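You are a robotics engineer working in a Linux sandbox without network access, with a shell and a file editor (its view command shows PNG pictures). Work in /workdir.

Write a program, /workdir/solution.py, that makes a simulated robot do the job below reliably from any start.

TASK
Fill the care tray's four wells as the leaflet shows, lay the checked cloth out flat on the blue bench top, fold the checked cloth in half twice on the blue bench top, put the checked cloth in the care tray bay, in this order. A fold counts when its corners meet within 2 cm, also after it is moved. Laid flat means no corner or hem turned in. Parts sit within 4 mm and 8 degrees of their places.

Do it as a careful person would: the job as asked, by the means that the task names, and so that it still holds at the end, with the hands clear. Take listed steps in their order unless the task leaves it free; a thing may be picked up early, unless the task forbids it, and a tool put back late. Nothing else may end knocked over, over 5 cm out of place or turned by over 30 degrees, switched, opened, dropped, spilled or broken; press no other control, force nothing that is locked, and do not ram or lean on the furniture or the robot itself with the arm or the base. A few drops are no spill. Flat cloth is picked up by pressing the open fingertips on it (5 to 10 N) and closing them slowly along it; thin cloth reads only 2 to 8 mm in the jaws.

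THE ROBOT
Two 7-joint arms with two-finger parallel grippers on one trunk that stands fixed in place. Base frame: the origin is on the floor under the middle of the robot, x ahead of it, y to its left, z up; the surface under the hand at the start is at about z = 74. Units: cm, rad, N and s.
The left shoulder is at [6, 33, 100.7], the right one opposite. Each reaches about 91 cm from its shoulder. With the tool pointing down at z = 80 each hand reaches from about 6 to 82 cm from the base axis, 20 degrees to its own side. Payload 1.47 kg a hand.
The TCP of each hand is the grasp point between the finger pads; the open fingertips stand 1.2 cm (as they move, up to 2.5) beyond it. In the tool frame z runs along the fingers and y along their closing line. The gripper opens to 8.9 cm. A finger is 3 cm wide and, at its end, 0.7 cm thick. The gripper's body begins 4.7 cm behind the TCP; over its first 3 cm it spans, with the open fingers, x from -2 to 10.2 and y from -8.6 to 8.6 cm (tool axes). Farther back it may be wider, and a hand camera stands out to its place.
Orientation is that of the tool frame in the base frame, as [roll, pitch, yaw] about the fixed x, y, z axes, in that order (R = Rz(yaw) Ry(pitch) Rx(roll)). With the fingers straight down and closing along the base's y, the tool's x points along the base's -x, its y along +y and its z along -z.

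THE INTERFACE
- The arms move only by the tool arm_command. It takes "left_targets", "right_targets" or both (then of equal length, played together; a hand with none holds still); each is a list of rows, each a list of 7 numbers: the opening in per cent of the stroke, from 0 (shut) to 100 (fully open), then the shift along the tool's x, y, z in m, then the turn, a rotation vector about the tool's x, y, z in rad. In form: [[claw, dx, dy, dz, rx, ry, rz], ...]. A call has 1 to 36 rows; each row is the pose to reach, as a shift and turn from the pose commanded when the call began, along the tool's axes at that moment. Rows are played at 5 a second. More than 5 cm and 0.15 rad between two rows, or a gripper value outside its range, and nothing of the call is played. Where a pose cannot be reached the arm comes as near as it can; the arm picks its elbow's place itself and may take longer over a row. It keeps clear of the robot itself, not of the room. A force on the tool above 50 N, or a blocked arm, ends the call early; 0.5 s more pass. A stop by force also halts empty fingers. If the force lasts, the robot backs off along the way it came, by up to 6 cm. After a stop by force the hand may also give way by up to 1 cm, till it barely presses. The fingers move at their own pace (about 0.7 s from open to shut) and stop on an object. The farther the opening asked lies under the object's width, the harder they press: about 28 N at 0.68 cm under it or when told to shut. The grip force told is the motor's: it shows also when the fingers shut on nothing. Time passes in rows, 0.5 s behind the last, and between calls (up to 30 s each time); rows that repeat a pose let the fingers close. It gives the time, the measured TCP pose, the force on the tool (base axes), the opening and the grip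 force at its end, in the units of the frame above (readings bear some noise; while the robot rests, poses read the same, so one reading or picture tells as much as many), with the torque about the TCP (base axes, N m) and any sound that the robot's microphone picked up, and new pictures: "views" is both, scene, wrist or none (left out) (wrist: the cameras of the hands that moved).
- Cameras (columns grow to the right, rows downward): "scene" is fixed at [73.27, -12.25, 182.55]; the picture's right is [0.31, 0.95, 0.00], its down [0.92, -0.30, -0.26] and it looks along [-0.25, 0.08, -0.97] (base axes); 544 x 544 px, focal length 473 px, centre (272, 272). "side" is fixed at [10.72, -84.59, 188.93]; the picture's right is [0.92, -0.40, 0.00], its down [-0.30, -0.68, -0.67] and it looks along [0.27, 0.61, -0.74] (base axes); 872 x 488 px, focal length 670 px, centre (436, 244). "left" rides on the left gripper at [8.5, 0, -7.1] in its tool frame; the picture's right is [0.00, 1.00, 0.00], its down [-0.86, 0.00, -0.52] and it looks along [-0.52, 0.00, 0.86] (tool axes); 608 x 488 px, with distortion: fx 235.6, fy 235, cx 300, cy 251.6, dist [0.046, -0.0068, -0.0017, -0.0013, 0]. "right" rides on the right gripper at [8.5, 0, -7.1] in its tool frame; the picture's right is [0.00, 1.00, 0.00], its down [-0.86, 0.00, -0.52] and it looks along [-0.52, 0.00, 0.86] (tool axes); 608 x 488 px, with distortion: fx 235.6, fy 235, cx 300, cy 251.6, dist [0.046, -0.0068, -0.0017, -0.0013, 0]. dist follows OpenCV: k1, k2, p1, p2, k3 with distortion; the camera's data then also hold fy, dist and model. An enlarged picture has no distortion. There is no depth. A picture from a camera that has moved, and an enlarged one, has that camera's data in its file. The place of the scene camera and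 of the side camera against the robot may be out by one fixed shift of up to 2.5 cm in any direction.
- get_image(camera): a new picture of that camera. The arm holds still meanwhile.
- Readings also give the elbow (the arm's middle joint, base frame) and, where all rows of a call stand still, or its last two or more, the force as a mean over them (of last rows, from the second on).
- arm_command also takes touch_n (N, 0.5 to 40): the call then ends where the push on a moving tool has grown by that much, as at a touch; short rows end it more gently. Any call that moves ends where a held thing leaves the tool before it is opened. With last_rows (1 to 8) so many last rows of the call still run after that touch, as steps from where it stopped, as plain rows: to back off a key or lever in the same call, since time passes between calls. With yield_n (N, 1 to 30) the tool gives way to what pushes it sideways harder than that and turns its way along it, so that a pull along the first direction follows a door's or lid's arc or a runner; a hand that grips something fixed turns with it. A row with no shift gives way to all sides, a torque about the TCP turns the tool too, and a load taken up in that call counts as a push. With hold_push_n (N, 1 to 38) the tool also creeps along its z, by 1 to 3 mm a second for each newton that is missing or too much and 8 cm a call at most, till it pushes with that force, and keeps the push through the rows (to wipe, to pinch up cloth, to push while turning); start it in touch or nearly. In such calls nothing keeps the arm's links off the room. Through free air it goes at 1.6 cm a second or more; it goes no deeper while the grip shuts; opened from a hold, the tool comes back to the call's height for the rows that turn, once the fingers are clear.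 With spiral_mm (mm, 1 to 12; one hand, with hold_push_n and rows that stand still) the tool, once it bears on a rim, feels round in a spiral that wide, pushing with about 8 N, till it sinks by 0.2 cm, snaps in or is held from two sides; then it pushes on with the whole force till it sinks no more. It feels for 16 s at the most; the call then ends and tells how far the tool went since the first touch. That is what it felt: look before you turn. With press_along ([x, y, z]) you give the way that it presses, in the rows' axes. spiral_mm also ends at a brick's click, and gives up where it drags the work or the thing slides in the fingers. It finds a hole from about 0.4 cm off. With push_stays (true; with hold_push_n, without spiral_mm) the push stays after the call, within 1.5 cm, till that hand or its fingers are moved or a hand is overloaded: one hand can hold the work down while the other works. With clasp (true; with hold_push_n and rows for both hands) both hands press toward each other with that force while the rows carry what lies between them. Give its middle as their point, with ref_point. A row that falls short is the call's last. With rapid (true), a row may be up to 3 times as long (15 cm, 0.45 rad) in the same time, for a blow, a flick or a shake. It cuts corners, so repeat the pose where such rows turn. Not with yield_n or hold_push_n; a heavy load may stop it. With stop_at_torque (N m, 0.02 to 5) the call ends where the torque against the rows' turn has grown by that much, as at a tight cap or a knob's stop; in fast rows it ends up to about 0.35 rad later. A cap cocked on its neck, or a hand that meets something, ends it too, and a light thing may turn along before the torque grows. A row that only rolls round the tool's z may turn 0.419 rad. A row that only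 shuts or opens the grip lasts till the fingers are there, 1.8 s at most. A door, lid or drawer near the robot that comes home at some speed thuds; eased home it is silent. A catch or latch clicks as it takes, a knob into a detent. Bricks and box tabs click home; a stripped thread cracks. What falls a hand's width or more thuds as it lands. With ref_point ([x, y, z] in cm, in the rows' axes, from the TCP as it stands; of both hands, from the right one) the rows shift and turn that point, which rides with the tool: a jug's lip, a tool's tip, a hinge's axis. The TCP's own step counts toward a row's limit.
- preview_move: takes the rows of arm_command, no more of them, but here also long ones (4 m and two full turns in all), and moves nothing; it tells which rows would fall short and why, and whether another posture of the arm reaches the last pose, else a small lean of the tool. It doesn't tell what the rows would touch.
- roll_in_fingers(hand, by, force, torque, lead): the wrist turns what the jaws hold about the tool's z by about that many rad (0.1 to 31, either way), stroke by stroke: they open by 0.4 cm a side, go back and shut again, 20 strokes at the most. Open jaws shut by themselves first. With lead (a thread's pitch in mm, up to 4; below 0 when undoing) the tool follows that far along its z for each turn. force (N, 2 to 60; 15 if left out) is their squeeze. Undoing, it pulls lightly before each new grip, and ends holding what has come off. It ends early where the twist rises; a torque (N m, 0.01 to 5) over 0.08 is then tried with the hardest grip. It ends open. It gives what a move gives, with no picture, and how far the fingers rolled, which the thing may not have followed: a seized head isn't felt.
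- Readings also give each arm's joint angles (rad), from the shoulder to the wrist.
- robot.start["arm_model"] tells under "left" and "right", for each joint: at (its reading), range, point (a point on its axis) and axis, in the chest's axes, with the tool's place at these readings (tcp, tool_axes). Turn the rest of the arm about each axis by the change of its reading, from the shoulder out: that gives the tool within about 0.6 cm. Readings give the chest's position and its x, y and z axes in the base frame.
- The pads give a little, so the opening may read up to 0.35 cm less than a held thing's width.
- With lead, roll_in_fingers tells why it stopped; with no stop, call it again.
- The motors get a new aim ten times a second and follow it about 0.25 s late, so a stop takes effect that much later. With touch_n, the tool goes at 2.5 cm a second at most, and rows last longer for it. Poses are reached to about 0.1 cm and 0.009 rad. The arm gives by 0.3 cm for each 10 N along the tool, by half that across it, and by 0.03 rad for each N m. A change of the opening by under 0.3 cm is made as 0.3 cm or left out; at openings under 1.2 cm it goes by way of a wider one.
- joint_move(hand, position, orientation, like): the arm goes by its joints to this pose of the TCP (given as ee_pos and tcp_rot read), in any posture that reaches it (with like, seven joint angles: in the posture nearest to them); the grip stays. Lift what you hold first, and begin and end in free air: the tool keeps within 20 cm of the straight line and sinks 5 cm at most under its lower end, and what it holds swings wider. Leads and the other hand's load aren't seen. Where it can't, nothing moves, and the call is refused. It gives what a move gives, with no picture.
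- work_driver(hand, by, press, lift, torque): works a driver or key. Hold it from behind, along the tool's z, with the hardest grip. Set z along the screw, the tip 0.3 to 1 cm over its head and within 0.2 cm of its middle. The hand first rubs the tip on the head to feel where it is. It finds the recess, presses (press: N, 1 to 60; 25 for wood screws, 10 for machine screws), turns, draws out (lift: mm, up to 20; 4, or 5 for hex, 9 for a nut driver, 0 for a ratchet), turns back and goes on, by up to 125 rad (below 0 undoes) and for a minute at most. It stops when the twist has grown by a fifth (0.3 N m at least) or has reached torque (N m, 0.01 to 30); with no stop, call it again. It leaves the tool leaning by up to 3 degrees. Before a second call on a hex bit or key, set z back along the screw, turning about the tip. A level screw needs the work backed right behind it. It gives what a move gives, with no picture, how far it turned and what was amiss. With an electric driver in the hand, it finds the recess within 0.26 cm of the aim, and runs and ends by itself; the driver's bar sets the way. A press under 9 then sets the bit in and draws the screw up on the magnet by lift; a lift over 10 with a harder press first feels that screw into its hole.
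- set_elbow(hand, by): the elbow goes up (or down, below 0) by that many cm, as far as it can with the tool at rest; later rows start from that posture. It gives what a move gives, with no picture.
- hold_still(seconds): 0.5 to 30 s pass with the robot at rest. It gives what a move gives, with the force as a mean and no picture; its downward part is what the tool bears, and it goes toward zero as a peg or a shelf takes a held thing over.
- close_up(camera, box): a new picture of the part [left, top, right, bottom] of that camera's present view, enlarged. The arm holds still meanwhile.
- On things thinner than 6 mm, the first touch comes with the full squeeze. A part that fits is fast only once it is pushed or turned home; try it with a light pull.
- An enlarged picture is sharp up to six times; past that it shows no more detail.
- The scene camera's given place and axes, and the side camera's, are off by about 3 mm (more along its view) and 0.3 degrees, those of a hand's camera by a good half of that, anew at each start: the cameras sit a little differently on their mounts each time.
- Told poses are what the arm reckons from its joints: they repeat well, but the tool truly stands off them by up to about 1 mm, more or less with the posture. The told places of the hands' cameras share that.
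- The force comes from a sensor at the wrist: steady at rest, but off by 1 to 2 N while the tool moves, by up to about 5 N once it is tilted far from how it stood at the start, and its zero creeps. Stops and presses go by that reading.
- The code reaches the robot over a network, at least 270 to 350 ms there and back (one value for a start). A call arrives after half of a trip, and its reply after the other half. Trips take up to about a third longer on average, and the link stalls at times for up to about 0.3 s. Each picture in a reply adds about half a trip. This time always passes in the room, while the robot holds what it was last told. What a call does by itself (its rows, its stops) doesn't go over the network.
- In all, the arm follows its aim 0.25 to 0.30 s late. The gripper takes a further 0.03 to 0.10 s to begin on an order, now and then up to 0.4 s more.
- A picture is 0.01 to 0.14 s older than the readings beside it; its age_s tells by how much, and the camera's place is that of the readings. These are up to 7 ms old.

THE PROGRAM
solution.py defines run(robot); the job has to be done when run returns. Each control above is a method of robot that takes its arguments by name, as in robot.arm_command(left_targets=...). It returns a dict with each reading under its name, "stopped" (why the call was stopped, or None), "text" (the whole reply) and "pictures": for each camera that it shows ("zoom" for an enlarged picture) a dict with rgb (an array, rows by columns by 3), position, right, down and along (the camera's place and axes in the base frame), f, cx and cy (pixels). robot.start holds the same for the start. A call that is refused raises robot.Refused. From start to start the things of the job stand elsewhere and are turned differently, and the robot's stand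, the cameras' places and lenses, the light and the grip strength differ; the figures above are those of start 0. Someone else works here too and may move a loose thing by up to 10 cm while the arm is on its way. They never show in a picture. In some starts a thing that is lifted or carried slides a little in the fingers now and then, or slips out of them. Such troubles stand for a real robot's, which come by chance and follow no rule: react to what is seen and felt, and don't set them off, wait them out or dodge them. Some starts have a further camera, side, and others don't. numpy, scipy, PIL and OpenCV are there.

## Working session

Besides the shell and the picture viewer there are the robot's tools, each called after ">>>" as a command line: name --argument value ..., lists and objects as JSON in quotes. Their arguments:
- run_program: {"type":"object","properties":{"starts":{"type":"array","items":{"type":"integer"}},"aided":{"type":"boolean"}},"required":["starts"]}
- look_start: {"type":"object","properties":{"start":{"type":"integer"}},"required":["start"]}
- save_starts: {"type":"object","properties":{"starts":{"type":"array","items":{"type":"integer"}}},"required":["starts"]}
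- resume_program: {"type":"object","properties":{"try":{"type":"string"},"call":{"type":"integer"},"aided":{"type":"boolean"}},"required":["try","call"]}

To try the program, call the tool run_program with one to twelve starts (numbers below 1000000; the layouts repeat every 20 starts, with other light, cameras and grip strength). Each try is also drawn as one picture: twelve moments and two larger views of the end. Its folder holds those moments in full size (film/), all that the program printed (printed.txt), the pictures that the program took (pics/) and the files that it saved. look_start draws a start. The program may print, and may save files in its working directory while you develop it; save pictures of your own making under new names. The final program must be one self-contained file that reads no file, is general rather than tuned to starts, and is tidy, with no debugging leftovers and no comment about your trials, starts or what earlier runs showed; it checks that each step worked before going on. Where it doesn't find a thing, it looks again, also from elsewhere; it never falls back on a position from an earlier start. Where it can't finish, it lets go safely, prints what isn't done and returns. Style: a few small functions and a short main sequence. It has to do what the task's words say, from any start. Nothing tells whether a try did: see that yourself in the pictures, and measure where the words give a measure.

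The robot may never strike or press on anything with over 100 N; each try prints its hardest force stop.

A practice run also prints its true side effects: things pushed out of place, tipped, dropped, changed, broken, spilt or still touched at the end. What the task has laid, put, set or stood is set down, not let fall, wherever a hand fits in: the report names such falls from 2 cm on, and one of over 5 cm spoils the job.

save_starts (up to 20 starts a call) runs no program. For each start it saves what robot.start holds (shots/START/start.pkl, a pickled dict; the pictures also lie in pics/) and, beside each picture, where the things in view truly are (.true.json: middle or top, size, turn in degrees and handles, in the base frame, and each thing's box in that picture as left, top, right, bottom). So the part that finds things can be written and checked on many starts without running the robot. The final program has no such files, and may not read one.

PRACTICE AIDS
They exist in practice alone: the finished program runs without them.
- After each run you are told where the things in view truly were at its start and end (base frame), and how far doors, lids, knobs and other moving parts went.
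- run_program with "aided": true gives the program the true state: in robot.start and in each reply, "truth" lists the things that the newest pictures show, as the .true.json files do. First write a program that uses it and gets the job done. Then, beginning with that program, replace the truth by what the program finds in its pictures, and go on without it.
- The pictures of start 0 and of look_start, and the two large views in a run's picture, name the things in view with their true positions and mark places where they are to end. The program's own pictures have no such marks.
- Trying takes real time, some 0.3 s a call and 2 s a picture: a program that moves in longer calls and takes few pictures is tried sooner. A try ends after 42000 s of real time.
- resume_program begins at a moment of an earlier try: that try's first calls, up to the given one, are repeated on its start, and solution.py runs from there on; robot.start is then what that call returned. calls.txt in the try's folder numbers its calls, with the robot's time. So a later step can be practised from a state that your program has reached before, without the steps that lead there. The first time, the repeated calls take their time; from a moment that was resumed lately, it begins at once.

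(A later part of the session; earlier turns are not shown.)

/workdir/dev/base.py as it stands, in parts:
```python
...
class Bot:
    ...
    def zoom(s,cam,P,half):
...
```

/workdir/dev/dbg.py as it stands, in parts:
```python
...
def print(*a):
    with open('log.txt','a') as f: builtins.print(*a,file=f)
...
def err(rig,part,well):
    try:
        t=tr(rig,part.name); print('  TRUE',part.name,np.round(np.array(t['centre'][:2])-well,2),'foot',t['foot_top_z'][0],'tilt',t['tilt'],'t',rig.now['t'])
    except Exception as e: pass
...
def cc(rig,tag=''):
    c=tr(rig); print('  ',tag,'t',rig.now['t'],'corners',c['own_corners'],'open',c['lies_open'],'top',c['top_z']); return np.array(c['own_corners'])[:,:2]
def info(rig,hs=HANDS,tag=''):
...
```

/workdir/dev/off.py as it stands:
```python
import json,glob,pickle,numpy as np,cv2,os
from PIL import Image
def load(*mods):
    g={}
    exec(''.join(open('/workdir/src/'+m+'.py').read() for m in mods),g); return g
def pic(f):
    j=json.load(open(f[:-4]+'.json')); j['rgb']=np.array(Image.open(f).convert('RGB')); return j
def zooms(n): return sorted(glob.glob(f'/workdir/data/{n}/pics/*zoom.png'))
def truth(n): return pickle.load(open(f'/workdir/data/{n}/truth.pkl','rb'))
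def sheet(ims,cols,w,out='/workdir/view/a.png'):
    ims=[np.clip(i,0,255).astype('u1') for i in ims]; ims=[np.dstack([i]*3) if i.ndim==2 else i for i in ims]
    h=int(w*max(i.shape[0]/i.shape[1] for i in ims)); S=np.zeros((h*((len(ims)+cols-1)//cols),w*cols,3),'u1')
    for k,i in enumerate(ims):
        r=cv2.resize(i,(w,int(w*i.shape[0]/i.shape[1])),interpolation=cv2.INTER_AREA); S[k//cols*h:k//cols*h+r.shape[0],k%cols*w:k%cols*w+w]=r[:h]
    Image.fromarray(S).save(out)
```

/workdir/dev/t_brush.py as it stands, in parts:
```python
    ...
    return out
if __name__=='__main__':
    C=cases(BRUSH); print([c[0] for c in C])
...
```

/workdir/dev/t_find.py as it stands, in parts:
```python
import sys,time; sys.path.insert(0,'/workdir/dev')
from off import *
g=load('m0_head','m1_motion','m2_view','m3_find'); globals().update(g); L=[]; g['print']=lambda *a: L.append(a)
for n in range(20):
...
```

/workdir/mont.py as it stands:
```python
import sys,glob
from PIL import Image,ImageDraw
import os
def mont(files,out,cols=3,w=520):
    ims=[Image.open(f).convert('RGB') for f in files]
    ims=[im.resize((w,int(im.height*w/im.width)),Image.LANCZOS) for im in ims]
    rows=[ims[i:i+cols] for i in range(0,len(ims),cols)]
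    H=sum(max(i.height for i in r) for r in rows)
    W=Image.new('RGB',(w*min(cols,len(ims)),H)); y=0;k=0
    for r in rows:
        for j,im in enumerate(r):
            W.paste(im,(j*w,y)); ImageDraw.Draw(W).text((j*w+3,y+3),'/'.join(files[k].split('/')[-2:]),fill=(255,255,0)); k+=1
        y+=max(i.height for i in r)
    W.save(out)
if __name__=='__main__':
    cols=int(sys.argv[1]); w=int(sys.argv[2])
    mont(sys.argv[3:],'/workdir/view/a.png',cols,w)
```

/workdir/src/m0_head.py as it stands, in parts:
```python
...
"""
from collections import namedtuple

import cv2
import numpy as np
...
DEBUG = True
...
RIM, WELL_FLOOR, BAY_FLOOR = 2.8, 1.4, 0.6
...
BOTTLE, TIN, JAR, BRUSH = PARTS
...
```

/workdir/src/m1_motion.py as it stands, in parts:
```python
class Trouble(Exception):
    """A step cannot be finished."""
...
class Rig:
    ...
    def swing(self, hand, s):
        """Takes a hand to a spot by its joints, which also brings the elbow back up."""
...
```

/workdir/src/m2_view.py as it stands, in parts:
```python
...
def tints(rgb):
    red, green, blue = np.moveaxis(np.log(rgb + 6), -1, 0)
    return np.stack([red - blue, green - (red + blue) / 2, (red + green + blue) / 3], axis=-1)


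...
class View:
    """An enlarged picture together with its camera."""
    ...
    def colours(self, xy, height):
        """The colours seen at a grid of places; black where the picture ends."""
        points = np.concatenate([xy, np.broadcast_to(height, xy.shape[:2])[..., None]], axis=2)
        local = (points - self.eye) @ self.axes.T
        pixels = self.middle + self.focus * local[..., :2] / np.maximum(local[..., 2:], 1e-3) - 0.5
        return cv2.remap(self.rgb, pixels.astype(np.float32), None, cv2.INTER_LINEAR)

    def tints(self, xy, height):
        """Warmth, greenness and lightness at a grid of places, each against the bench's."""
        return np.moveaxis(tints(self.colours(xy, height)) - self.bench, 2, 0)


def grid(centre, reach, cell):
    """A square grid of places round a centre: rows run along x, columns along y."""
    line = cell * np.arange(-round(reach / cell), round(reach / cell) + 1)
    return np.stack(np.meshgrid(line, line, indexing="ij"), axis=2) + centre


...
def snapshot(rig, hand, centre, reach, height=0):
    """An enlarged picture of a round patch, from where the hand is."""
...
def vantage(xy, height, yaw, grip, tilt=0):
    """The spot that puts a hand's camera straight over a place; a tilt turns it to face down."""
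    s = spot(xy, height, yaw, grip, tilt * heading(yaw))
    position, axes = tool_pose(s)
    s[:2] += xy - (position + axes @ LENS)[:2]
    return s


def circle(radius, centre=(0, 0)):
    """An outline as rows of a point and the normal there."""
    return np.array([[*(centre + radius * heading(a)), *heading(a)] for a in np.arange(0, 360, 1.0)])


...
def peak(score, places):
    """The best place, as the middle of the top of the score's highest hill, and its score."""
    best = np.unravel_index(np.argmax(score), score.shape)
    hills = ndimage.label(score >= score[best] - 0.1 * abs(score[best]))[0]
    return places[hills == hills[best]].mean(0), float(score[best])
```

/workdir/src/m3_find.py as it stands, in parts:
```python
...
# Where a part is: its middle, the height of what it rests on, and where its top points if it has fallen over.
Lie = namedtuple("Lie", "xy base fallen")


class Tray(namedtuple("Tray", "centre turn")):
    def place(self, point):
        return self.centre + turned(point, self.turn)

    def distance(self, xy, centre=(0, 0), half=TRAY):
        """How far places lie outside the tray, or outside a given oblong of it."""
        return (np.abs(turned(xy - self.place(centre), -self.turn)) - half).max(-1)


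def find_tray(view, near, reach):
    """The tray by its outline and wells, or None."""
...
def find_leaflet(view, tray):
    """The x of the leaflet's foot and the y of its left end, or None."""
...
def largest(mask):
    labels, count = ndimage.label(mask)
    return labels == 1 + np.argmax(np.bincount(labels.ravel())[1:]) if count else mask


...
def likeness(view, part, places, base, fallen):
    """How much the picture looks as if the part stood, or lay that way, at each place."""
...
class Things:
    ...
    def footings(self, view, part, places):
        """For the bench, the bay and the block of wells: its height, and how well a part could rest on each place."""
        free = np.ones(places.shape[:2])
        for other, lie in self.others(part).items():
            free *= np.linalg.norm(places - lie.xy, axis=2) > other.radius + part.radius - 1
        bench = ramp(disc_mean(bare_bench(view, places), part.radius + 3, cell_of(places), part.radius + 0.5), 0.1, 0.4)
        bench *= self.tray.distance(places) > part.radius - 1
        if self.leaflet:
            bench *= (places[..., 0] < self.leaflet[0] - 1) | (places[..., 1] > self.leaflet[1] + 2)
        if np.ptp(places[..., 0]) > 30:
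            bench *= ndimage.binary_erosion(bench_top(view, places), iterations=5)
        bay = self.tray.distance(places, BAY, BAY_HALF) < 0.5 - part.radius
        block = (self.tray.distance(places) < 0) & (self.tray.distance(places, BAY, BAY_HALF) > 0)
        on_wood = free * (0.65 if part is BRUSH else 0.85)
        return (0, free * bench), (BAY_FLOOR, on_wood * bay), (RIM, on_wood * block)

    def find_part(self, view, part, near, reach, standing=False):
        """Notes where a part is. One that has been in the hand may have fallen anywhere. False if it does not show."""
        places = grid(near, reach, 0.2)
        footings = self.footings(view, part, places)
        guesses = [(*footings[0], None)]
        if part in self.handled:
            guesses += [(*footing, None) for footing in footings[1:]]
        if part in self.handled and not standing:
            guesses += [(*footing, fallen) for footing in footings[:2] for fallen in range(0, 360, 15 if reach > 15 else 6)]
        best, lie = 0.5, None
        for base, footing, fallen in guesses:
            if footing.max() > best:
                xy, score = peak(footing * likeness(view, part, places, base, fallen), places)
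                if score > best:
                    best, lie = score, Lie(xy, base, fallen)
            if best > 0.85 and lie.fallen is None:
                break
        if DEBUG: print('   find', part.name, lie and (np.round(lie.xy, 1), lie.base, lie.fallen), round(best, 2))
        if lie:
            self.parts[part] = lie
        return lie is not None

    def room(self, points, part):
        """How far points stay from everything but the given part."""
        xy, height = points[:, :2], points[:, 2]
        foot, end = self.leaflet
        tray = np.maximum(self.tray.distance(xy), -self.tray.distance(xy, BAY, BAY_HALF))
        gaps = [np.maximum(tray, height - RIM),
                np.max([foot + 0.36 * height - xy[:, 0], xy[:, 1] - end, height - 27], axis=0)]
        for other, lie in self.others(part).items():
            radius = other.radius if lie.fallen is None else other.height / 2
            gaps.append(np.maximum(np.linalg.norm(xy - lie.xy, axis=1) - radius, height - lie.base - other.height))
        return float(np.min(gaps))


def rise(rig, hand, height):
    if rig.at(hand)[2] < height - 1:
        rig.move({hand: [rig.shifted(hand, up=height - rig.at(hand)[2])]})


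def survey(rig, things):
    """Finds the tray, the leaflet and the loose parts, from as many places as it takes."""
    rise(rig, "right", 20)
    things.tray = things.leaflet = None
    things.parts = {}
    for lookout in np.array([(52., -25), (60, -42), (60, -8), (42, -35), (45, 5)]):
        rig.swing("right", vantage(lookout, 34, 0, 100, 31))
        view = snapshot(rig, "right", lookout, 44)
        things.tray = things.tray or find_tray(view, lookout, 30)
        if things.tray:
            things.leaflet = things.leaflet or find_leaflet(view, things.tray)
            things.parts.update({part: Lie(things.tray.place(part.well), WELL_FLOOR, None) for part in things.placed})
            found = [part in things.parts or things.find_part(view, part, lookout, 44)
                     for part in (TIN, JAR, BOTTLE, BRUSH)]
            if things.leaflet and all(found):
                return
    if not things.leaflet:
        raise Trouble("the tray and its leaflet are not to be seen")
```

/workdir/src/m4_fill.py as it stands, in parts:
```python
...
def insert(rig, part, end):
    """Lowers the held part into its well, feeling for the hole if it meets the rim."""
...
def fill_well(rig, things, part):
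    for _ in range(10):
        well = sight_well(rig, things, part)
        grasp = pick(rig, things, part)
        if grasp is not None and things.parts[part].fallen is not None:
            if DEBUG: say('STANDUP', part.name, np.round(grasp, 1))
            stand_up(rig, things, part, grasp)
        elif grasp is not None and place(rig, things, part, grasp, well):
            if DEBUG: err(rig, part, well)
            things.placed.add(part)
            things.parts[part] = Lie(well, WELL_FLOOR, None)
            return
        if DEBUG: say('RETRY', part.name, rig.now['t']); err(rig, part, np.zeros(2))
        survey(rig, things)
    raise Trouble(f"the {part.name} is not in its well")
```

>>> run_program --starts '[31,35,36]' --aided true

```text
start 31: the program ran to its end; ended at 344 s after 111 calls; force stops 0; side effects: none; picture: runs/037_start31/film.png
truly, at the start (base frame, cm): flax oil bottle middle [58.4, -43.7, 78.9], turned -39.0 degrees; wax tin middle [50.7, -7.1, 75.7], turned 80.0 degrees; scouring salt jar middle [59.1, -36.5, 77.5], turned -49.0 degrees; pot brush middle [57.6, -21.6, 77.5], turned 89.0 degrees; checked cloth middle [41.1, 31.4, 75.7], its own corners [[36.4, 34.2, 74.1], [30.5, 27.9, 74.7], [46.6, 33.7, 75.7], [49.1, 41.2, 74.4]], 26% lying open; blue bench top top [53.0, 0.0, 74.0], turned -90.0 degrees; care tray bay top [33.5, -33.0, 74.6], turned -90.0 degrees; care tray middle [36.6, -33.0, 75.4], turned -90.0 degrees; leaflet middle [75.5, -29.0, 87.3], turned -90.0 degrees
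truly, at the end (base frame, cm): flax oil bottle middle [41.6, -7.0, 78.9], turned 54.0 degrees; wax tin middle [50.7, -7.1, 75.7], turned 80.0 degrees; scouring salt jar middle [59.1, -36.5, 77.5], turned -49.0 degrees; pot brush middle [57.6, -21.6, 77.5], turned 89.0 degrees; checked cloth middle [41.1, 31.4, 75.7], its own corners [[36.4, 34.2, 74.1], [30.5, 27.9, 74.7], [46.6, 33.7, 75.7], [49.1, 41.2, 74.4]], 26% lying open; blue bench top top [53.0, 0.0, 74.0], turned -90.0 degrees; care tray bay top [33.5, -33.0, 74.6], turned -90.0 degrees; care tray middle [36.6, -33.0, 75.4], turned -90.0 degrees; leaflet middle [75.5, -29.0, 87.3], turned -90.0 degrees
STANDUP flax oil bottle [  43.9  -13.4    1.  -114.    63.1    6.5   14.6]
RETRY flax oil bottle 96.4
STANDUP flax oil bottle [ 35.9  -5.8   1.  168.   63.1  27.4  -5.8]
RETRY flax oil bottle 161.6
RETRY flax oil bottle 183.0
RETRY flax oil bottle 204.1
RETRY flax oil bottle 224.8
RETRY flax oil bottle 246.2
RETRY flax oil bottle 269.1
RETRY flax oil bottle 291.6
RETRY flax oil bottle 314.0
RETRY flax oil bottle 336.8
TROUBLE the flax oil bottle is not in its well

start 35: the program ran to its end; ended at 506 s after 185 calls; force stops 0; side effects: none; picture: runs/037_start35/film.png
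truly, at the start (base frame, cm): flax oil bottle middle [71.7, -16.9, 78.9], turned -38.0 degrees; wax tin middle [71.6, 1.9, 75.7], turned -160.0 degrees; scouring salt jar middle [73.5, -24.1, 77.5], turned -94.0 degrees; pot brush middle [73.0, -32.9, 77.5], turned -25.0 degrees; checked cloth middle [54.7, 46.0, 75.8], its own corners [[47.7, 47.4, 74.1], [45.6, 38.4, 74.8], [60.8, 50.8, 74.1], [57.3, 58.5, 74.3]], 27% lying open; blue bench top top [68.0, 10.0, 74.0], turned -90.0 degrees; care tray bay top [48.5, -23.0, 74.6], turned -90.0 degrees; pizza box lid flap middle [55.0, -94.5, 74.1], turned to 0.0 degrees (shut 90.0, open 0.0)
truly, at the end (base frame, cm): flax oil bottle middle [62.4, -14.7, 80.3], turned -132.0 degrees; wax tin middle [62.4, -20.3, 77.1], turned 81.0 degrees; scouring salt jar middle [62.4, -25.8, 78.9], turned 178.0 degrees; pot brush middle [62.4, -31.1, 78.9], turned -32.0 degrees; checked cloth middle [54.7, 46.0, 75.8], its own corners [[47.7, 47.4, 74.1], [45.6, 38.4, 74.8], [60.8, 50.8, 74.1], [57.3, 58.5, 74.3]], 27% lying open; blue bench top top [68.0, 10.0, 74.0], turned -90.0 degrees; care tray bay top [48.5, -23.0, 74.6], turned -90.0 degrees; care tray middle [51.6, -23.0, 75.4], turned -90.0 degrees; leaflet middle [90.8, -20.3, 87.3], turned -89.0 degrees
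truly, parts that move: pizza box lid flap turns from 90 (shut) to 0 (open) degrees: 0 at the start, 0 to 0 on the way, 0 at the end
STANDUP flax oil bottle [ 56.8  -1.4   1.  186.   63.1  27.8   2.9]
RETRY flax oil bottle 84.6
STANDUP flax oil bottle [ 57.3  -1.3   1.  186.   63.1  27.8   2.9]
RETRY flax oil bottle 140.6
STANDUP scouring salt jar [ 59.9  -5.2   1.  102.   66.4   0.   -0. ]
RETRY scouring salt jar 290.5
STANDUP scouring salt jar [ 57.3   2.7   1.   84.   66.4  -1.7 -15.9]
RETRY scouring salt jar 342.9
RETRY pot brush 434.8
RETRY pot brush 456.0

start 36: the program ran to its end; ended at 684 s after 298 calls; force stops 0; side effects: none; picture: runs/037_start36/film.png
truly, at the start (base frame, cm): flax oil bottle middle [62.7, -53.4, 78.9], turned -92.0 degrees; wax tin middle [70.2, -21.3, 75.7], turned -35.0 degrees; scouring salt jar middle [73.4, -40.7, 77.5], turned 75.0 degrees; pot brush middle [71.9, -33.2, 77.5], turned 45.0 degrees; checked cloth middle [55.4, 29.1, 75.6], its own corners [[51.5, 32.3, 74.1], [43.6, 29.0, 75.2], [61.8, 28.1, 74.1], [64.4, 37.7, 74.3]], 27% lying open; blue bench top top [68.0, -5.0, 74.0], turned -90.0 degrees; care tray bay top [48.5, -38.0, 74.6], turned -90.0 degrees
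truly, at the end (base frame, cm): flax oil bottle middle [62.4, -29.7, 80.3], turned 166.0 degrees; wax tin middle [62.3, -35.3, 77.1], turned -126.0 degrees; scouring salt jar middle [62.4, -40.9, 78.9], turned 39.0 degrees; pot brush middle [57.2, -10.6, 76.1], turned -2.0 degrees; checked cloth middle [55.4, 29.1, 75.6], its own corners [[51.5, 32.3, 74.1], [43.6, 29.0, 75.2], [61.8, 28.1, 74.1], [64.4, 37.7, 74.3]], 27% lying open; blue bench top top [68.0, -5.0, 74.0], turned -90.0 degrees; care tray bay top [48.5, -38.0, 74.6], turned -90.0 degrees; care tray middle [51.6, -38.0, 75.4], turned -90.0 degrees
STANDUP flax oil bottle [ 58.  -12.9   1.  108.   63.1   8.7 -26.6]
RETRY flax oil bottle 99.6
STANDUP scouring salt jar [  71.2  -48.2    1.  -156.    66.4   -0.    -0. ]
RETRY scouring salt jar 238.3
STANDUP scouring salt jar [ 57.6 -16.    1.   84.   66.4  -2.9 -27.8]
RETRY scouring salt jar 285.9
STANDUP pot brush [ 61.2 -18.5   1.  120.   72.1   0.   -0. ]
RETRY pot brush 402.8
RETRY pot brush 431.7
RETRY pot brush 462.9
RETRY pot brush 493.5
RETRY pot brush 524.2
RETRY pot brush 554.9
RETRY pot brush 585.7
RETRY pot brush 616.5
RETRY pot brush 647.1
RETRY pot brush 677.5
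TROUBLE the pot brush is not in its well
```

```bash
cd /workdir; grep -A24 "STANDUP flax oil bottle \[ 35.9" runs/037_start31/log.txt | cut -c1-150; echo; grep -B3 -A16 "STANDUP pot" runs/037_start36/log.txt | cut -c1-170;  grep -B12 -A16 "RETRY pot brush 434" runs/037_start35/log.txt | cut -c1-170; python3 mont.py 4 360 $(ls runs/037_start31/pics/*zoom.png | tail -3) $(ls runs/037_start36/pics/*zoom.png | tail -5)
```

```text
STANDUP flax oil bottle [ 35.9  -5.8   1.  168.   63.1  27.4  -5.8]
   STOP call 49 t=157.3 stopped in row 6 (right hand): the force on the tool changed by as much as was asked; the 
RETRY flax oil bottle 161.6
  TRUE flax oil bottle [41.6 -7. ] foot 74.0 tilt 0 t 161.6
   find wax tin (array([50.7, -6.9]), 0, None) 1.0
   find scouring salt jar (array([ 58.9, -36.4]), 0, None) 0.91
   find flax oil bottle (array([ 61.7, -61.8]), 0, 165) 0.63
   find pot brush (array([ 57.4, -21.7]), 0, None) 1.0
   measure [ 47.41 -24.75] 0.94
   find flax oil bottle None 0.5
RETRY flax oil bottle 183.0
  TRUE flax oil bottle [41.6 -7. ] foot 74.0 tilt 0 t 183.0
   find wax tin (array([50.8, -6.9]), 0, None) 1.0
   find scouring salt jar (array([ 58.9, -36.4]), 0, None) 0.9
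   find flax oil bottle (array([ 63.9, -61.8]), 0, 15) 0.54
   find pot brush (array([ 57.4, -21.7]), 0, None) 1.0
   measure [ 47.42 -24.71] 0.95
   find flax oil bottle None 0.5
RETRY flax oil bottle 204.1
  TRUE flax oil bottle [41.6 -7. ] foot 74.0 tilt 0 t 204.1
   find wax tin (array([50.8, -7. ]), 0, None) 1.0
   find scouring salt jar (array([ 58.9, -36.4]), 0, None) 0.91
   find flax oil bottle (array([ 61.8, -61.8]), 0, 165) 0.54
   find pot brush (array([ 57.4, -21.7]), 0, None) 1.0
   measure [ 47.42 -24.74] 0.95

   measure [ 62.45 -46.17] 0.86
   find pot brush (array([ 61.7, -19.5]), 0, 300) 1.0
   grip right [61.2, -18.5, 1.0, 119.9, 41.7, 0.0, 0.0] F [0.0, 0.4, -0.1] open 4.36 ff 16.7 q [0.0, 0.6, 0.3, 1.8, -0.2, 0.8, -1.7]
STANDUP pot brush [ 61.2 -18.5   1.  120.   72.1   0.   -0. ]
   STOP call 148 t=398.2 stopped in row 6 (right hand): the force on the tool changed by as much as was asked; the 
RETRY pot brush 402.8
  TRUE pot brush [ 57.2 -10.6] foot 72.8 tilt 94 t 402.8
   find pot brush (array([ 57.3, -11. ]), 0, 90) 1.0
   measure [ 62.45 -46.19] 0.85
   find pot brush (array([ 57., -12.]), 0, None) 0.86
   find pot brush (array([ 57.2, -12.9]), 0, None) 0.9
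   measure [ 57.24 -13.15] 0.3
   find pot brush (array([ 57.3, -12.9]), 0, None) 0.93
   measure [ 57.09 -13.17] 0.32
   find pot brush (array([ 57.2, -13. ]), 0, None) 0.97
   measure [ 57.46 -13.02] 0.32
   find pot brush (array([ 57.3, -13. ]), 0, None) 0.92
   measure [ 57.05 -12.97] 0.33
RETRY pot brush 431.7
  TRUE pot brush [ 57.2 -10.6] foot 72.8 tilt 94 t 431.7
  TRUE scouring salt jar [-0.12  0.05] foot 77.2 tilt 0 t 380.7
   STOP call 137 t=383.0 stopped in row 6 (right hand): the force on the tool changed by as much as was asked; the 
   down right [62.4, -25.9, 4.5, -90.1, 36.0, 0.0, 0.2] F [0.3, -0.2, -0.2] open 3.89 ff 18.3 q [0.2, 0.5, -0.0, 1.8, 0.0, 0.8, 1.7]
   measure [ 62.41 -25.86] 0.9
  TRUE scouring salt jar [-0.02  0.15] foot 75.4 tilt 0 t 387.5
   find pot brush (array([ 73.1, -32.9]), 0, None) 0.88
   measure [ 73.03 -32.92] 0.54
   grip right [73.0, -32.9, 1.7, -89.8, 41.7, 0.0, 0.0] F [-0.1, -0.2, -0.3] open 4.32 ff 15.7 q [0.0, 0.9, -0.1, 1.2, 0.1, 1.0, 1.5]
   find pot brush (array([ 84.8, -15.1]), 0, 255) 1.0
  TRUE pot brush [59.1 -1.6] foot 74.0 tilt 0 t 419.2
   measure [ 62.43 -31.19] 0.88
   find pot brush None 0.5
RETRY pot brush 434.8
  TRUE pot brush [59.1 -1.6] foot 74.0 tilt 0 t 434.8
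   find pot brush (array([ 84.9, -15.2]), 0, 255) 1.0
   measure [ 62.41 -31.19] 0.89
   find pot brush None 0.5
RETRY pot brush 456.0
  TRUE pot brush [59.1 -1.6] foot 74.0 tilt 0 t 456.0
   find pot brush (array([59. , -1.7]), 0, None) 0.85
   measure [ 62.4  -31.18] 0.89
   find pot brush (array([59. , -1.7]), 0, None) 1.0
   find pot brush (array([59. , -1.7]), 0, None) 0.93
   measure [59.09 -1.63] 0.54
   grip right [59.1, -1.6, 1.6, -129.5, 41.7, -0.0, 0.2] F [0.1, 0.0, 0.0] open 4.37 ff 16.2 q [0.5, 0.7, -0.0, 1.6, 0.0, 0.9, 2.8]
  way [[59.0, -2.0, 6.0, -129.0], [70.0, -2.0, 6.0, -90.0], [70.0, -31.0, 6.0, -90.0], [62.0, -31.0, 6.0, -90.0]]
  TRUE pot brush [-0.    0.08] foot 77.4 tilt 0 t 498.5
   STOP call 181 t=500.8 stopped in row 6 (right hand): the force on the tool changed by as much as was asked; the 
   down right [62.4, -31.2, 3.0, -90.0, 41.7, 0.0, -0.0] F [0.3, -0.1, 0.1] open 4.37 ff 16.1 q [-0.0, 0.5, 0.1, 1.8, -0.0, 0.8, 1.6]
```

View /workdir/view/a.png

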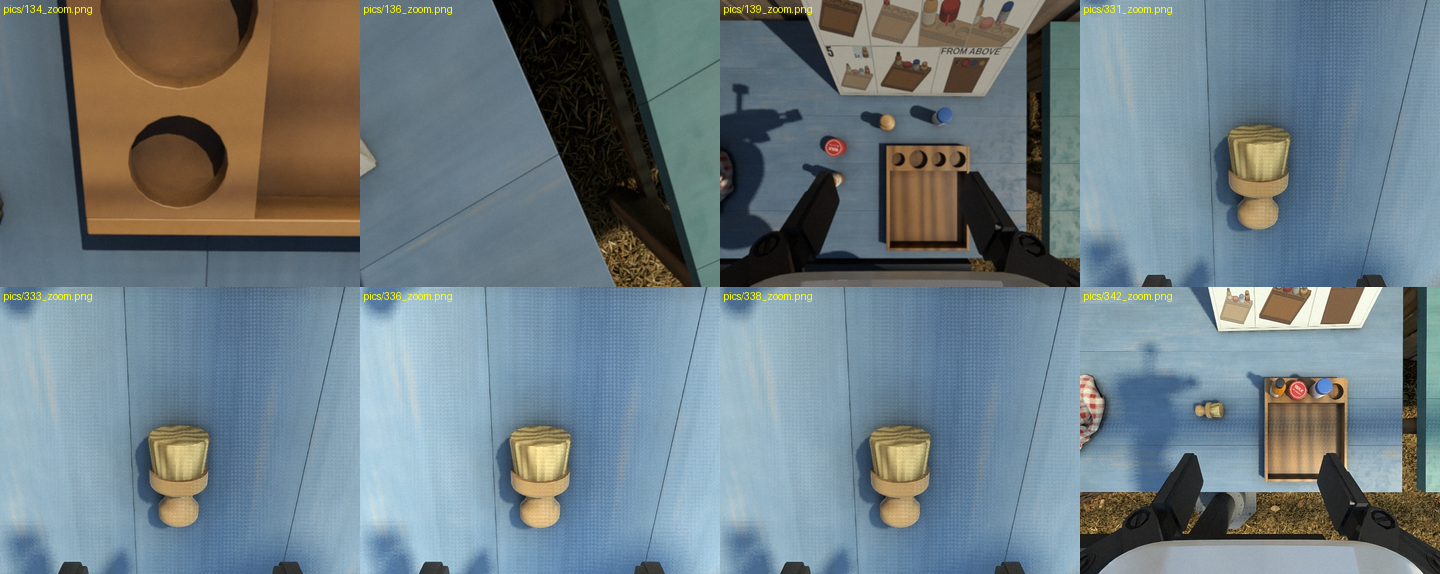

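```bash
cd /workdir; python3 - <<'E'
p='src/m3_find.py'; s=open(p).read()
a=s.index('    def find_part('); b=s.index('    def room(')
s=s[:a]+'''    def find_part(self, view, part, near, reach, standing=False, to_beat=0.5):
        """Notes where a part is and returns how well it shows there, or 0.

        A part that has been in the hand may have fallen anywhere."""
        places = grid(near, reach, 0.2)
        footings = self.footings(view, part, places)
        guesses = [(*footing, None) for footing in footings[:3 if part in self.handled else 1]]
        if part in self.handled and not standing:
            guesses += [(*footing, fallen) for footing in footings[:2] for fallen in range(0, 360, 15 if reach > 15 else 6)]
        best = 0
        for base, footing, fallen in guesses:
            if footing.max() > max(best, to_beat):
                xy, score = peak(footing * likeness(view, part, places, base, fallen), places)
                if score > max(best, to_beat):
                    best, self.parts[part] = score, Lie(xy, base, fallen)
        if DEBUG: print('   find', part.name, best and (np.round(self.parts[part].xy, 1), *self.parts[part][1:]), round(best, 2))
        return best

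'''+s[b:]
s=s.replace('''        bench *= self.tray.distance(places) > part.radius - 1
        if self.leaflet:
            bench *= (places[..., 0] < self.leaflet[0] - 1) | (places[..., 1] > self.leaflet[1] + 2)
''','''        bench *= self.tray.distance(places) > part.radius - 1
        bench *= (places[..., 0] < self.leaflet[0] - 1) | (places[..., 1] > self.leaflet[1] + 2)
''')
a=s.index('def survey(')
s=s[:a]+'''def survey(rig, things, first=0):
    """Finds the tray, the leaflet and the loose parts, from as many places as it takes."""
    rise(rig, "right", 20)
    things.tray = things.leaflet = None
    things.parts, views = {}, []
    sure = {part: 0.5 for part in (TIN, JAR, BOTTLE, BRUSH) if part not in things.placed}
    for lookout in np.roll(LOOKOUTS, -first, axis=0):
        rig.swing("right", vantage(lookout, 34, 0, 100, 31))
        views.append((snapshot(rig, "right", lookout, 44), lookout))
        things.tray = things.tray or find_tray(*views[-1], 30)
        things.leaflet = things.leaflet or things.tray and find_leaflet(views[-1][0], things.tray)
        if things.leaflet:
            things.parts.update({part: Lie(things.tray.place(part.well), WELL_FLOOR, None) for part in things.placed})
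            for (view, centre), part in product(views, sure):
                if sure[part] < 0.8:
                    sure[part] = max(sure[part], things.find_part(view, part, centre, 44, to_beat=sure[part]))
            views = []
            if all(score >= 0.8 for score in sure.values()):
                break
    if not things.leaflet:
        raise Trouble("the tray and its leaflet are not to be seen")
'''
s=s.replace('''Lie = namedtuple("Lie", "xy base fallen")
''','''Lie = namedtuple("Lie", "xy base fallen")
LOOKOUTS = np.array([(52., -25), (60, -8), (60, -42), (42, -35), (45, 5)])
''')
open(p,'w').write(s)
p='src/m4_fill.py'; s=open(p).read()
s=s.replace("for _ in range(10):\n        well","for attempt in range(10):\n        well").replace("err(rig, part, np.zeros(2))\n        survey(rig, things)","err(rig, part, np.zeros(2))\n        survey(rig, things, attempt)")
open(p,'w').write(s)
p='src/m0_head.py'; s=open(p).read()
s=s.replace("from collections import namedtuple\n","from collections import namedtuple\nfrom itertools import product\n")
open(p,'w').write(s)
E
python3 - <<'E'
import sys; sys.path.insert(0,'/workdir/dev')
from off import *
g=load('m0_head','m1_motion','m2_view','m3_find'); globals().update(g)
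ims=[]
for n in range(20):
    T=truth(n); v=View(pic(zooms(n)[1])); c=np.array(T['checked cloth']['centre'][:2])
    P=grid(c,17,0.08); im=v.colours(P,0.5)[::-1,::-1].copy()
    for i,k in enumerate(T['checked cloth']['own_corners']):
        q=np.array(k)-[0,0,74]; p=v.eye+(q-v.eye)*(v.eye[2]-0.5)/(v.eye[2]-q[2]); u=(int((c[1]+17-p[1])/0.08),int((c[0]+17-p[0])/0.08))
        cv2.circle(im,u,5,(0,255,0),1); cv2.putText(im,'%d:%.1f'%(i,q[2]),(u[0]+6,u[1]),0,.45,(255,255,0))
    ims.append(im)
sheet(ims[:12],4,425)
E
```

```text
(no output)
```

View /workdir/view/a.png

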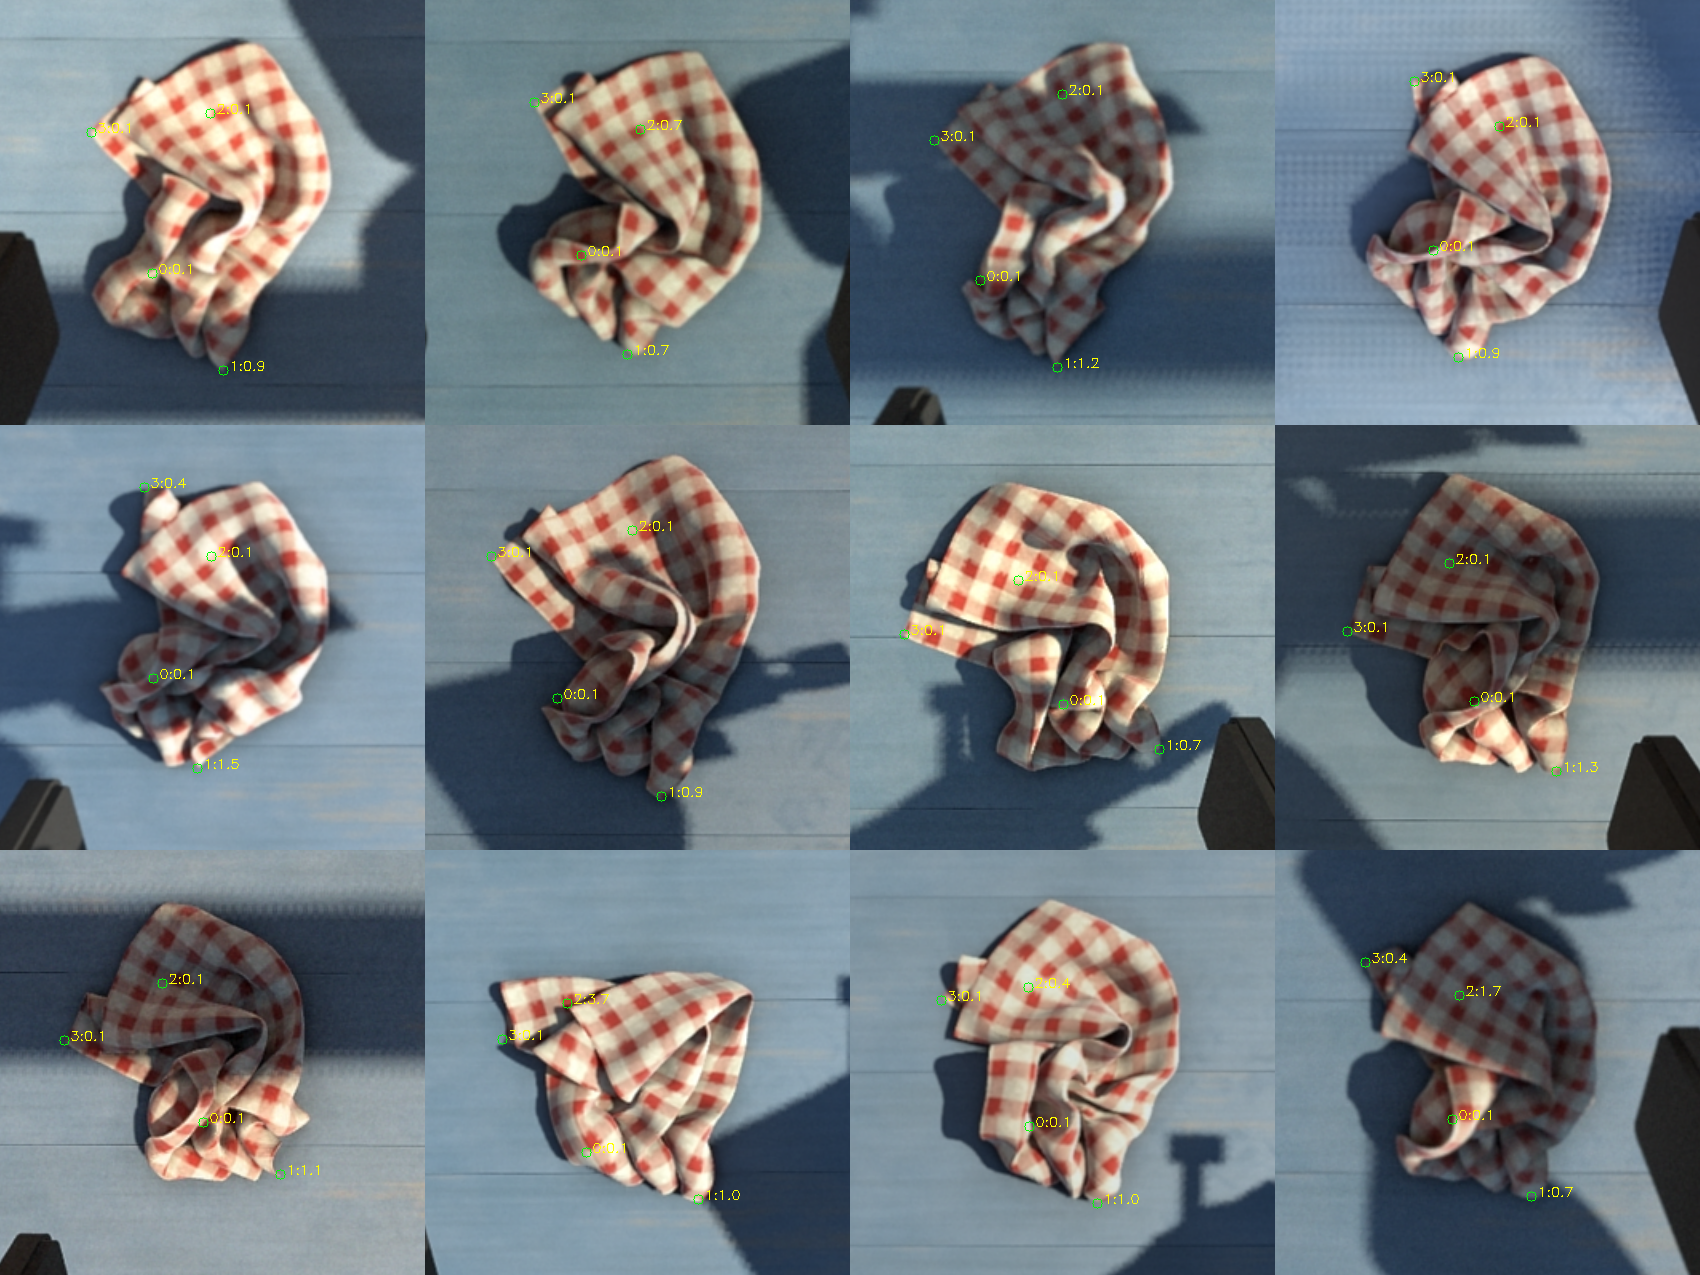

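```bash
cd /workdir; for r in 003 004 005 006 007 008 017 018 025; do echo $r $(ls runs/${r}_*/pics | grep zoom.png | tr '\n' ' '); done; cat > dev/rect.py <<'E'
import sys; sys.path.insert(0,'/workdir/dev')
from off import *
g=load('m0_head','m1_motion','m2_view','m3_find'); globals().update(g)
def rect(f,r=30,cell=0.1):
    v=View(pic(f)); c=v.eye[:2]+v.axes[2,:2]*v.eye[2]/-v.axes[2,2]
    d=v.axes.T@np.r_[(np.array(v.rgb.shape[1::-1])/2-v.middle)/v.focus,1]; c=v.eye[:2]+d[:2]*v.eye[2]/-d[2]
    im=v.colours(grid(c,r,cell),0.1)[::-1,::-1].copy(); cv2.putText(im,'/'.join(f.split('/')[-3::2]),(3,14),0,.5,(255,255,0)); return im
if __name__=='__main__': sheet([rect(f,float(sys.argv[3])) for f in sys.argv[4:]],int(sys.argv[1]),int(sys.argv[2]))
E
python3 - <<'E'
import glob,json
for f in sorted(glob.glob('/workdir/runs/0[01]*_start0/pics/*zoom.json')+glob.glob('/workdir/runs/0[01]*resum*/pics/*zoom.json')):
    j=json.load(open(f))
    if j['position'][2]>108 and j['position'][2]<130 and j['along'][2]<-0.9: print(f[14:-5],end='; ')
E
```

```text
003
004 004_zoom.png 009_zoom.png
005 027_zoom.png 033_zoom.png
006 049_zoom.png
007 051_zoom.png 062_zoom.png 063_zoom.png
008 088_zoom.png
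017 108_zoom.png 116_zoom.png 117_zoom.png 123_zoom.png 130_zoom.png 131_zoom.png 137_zoom.png 144_zoom.png 145_zoom.png 151_zoom.png 158_zoom.png 159_zoom.png 165_zoom.png 172_zoom.png 173_zoom.png 179_zoom.png 186_zoom.png 187_zoom.png 192_zoom.png
018 091_zoom.png 096_zoom.png 097_zoom.png 099_zoom.png 100_zoom.png 103_zoom.png 104_zoom.png 110_zoom.png 117_zoom.png 129_zoom.png
025 119_zoom.png 128_zoom.png 129_zoom.png 138_zoom.png 144_zoom.png 145_zoom.png 153_zoom.png
004_start0/pics/004_zoom; 005_start0/pics/027_zoom; 006_start0/pics/049_zoom; 007_start0/pics/051_zoom; 008_start0/pics/088_zoom; 009_start0/pics/090_zoom; 009_start0/pics/114_zoom; 010_start0/pics/091_zoom; 010_start0/pics/111_zoom; 010_start0/pics/128_zoom; 011_start0/pics/091_zoom; 012_start0/pics/091_zoom; 013_start0/pics/091_zoom; 013_start0/pics/108_zoom; 014_start0/pics/091_zoom; 014_start0/pics/106_zoom; 015_start0/pics/091_zoom; 015_start0/pics/106_zoom; 016_start0/pics/107_zoom; 016_start0/pics/117_zoom; 016_start0/pics/126_zoom; 017_start0/pics/108_zoom; 017_start0/pics/123_zoom; 017_start0/pics/137_zoom; 017_start0/pics/151_zoom; 017_start0/pics/165_zoom; 017_start0/pics/179_zoom; 017_start0/pics/192_zoom; 018_start0/pics/091_zoom; 018_start0/pics/110_zoom; 018_start0/pics/117_zoom; 018_start0/pics/129_zoom; 019_start0/pics/130_zoom; 019_start0/pics/146_zoom; 
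```

```bash
cd /workdir; python3 dev/rect.py 4 440 28 $(for f in 005_start0/pics/027 006_start0/pics/049 007_start0/pics/051 008_start0/pics/088 009_start0/pics/114 017_start0/pics/108 017_start0/pics/151 017_start0/pics/192 018_start0/pics/110 018_start0/pics/117 025_start0/pics/138 025_start0/pics/153; do echo runs/${f}_zoom.png; done)
```

```text
(no output)
```

View /workdir/view/a.png

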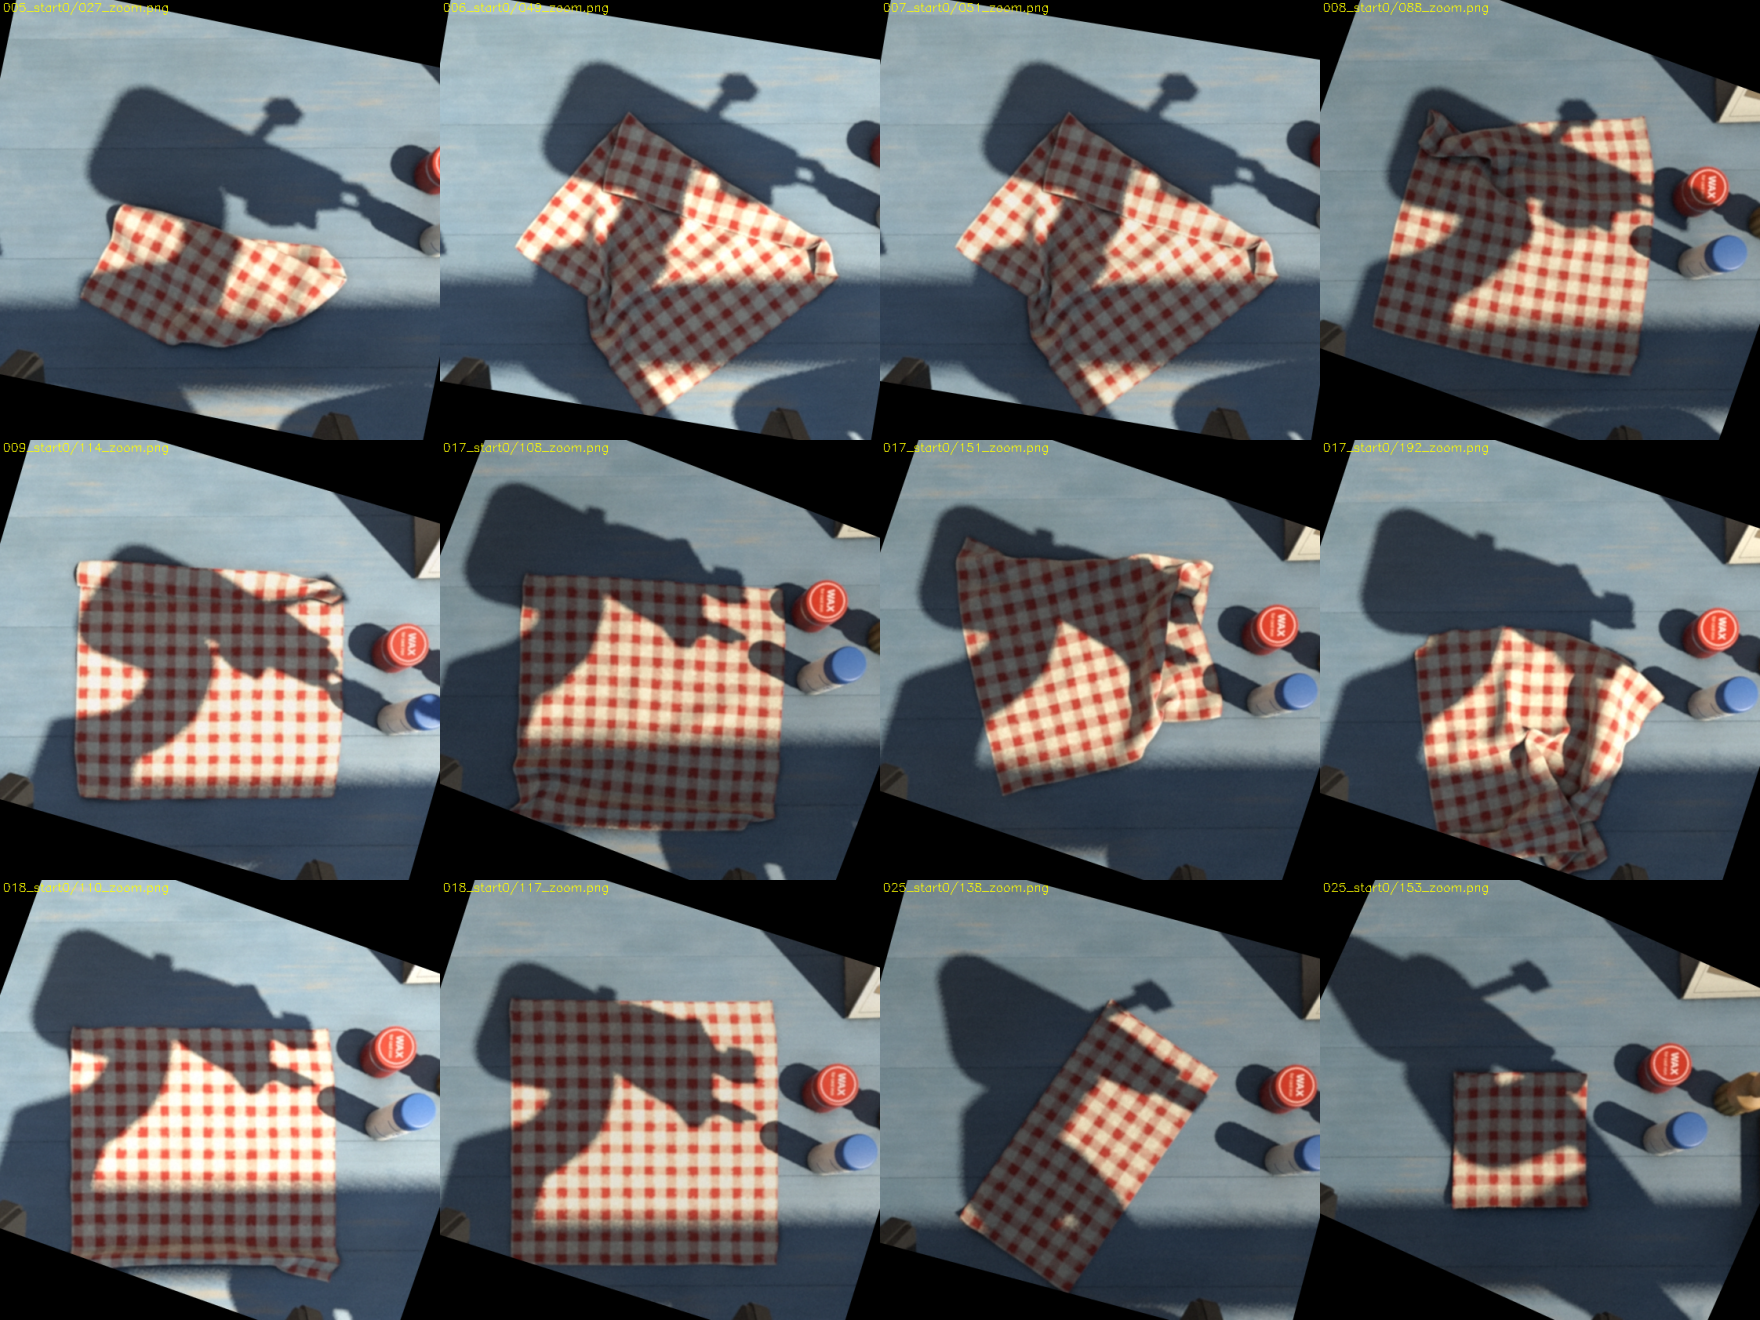

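```bash
cd /workdir; python3 - <<'E'
import sys; sys.path.insert(0,'dev')
from rect import *
v=View(pic('runs/018_start0/pics/117_zoom.png'))
P=grid(np.array([53,19.]),19,0.05)
im=v.colours(P,0.1); w,gr,l=v.tints(P,0.1)
m=largest(ndimage.binary_fill_holes(w>0.2))
r=cv2.minAreaRect(cv2.findNonZero(m.astype('u1'))); print(np.array(r[1])*0.05,r[2])
print(np.percentile(w[m],[1,10,50,90]),np.percentile(gr[m],[1,10,50,90,99]),np.percentile(l[m],[1,10,50,90]))
sheet([(255*(im/255)**0.6)[::-1,::-1],(128-gr*400)[::-1,::-1],(w*150+60)[::-1,::-1]],3,620)
E
```

```text
[34.   34.35] 90.0
[0.17305529 0.23648539 0.40936375 0.98732147] [-0.49415614 -0.32878351 -0.07346249 -0.00787048  0.00340271] [-1.37176021 -0.92207499 -0.45476532  0.32317276]
```

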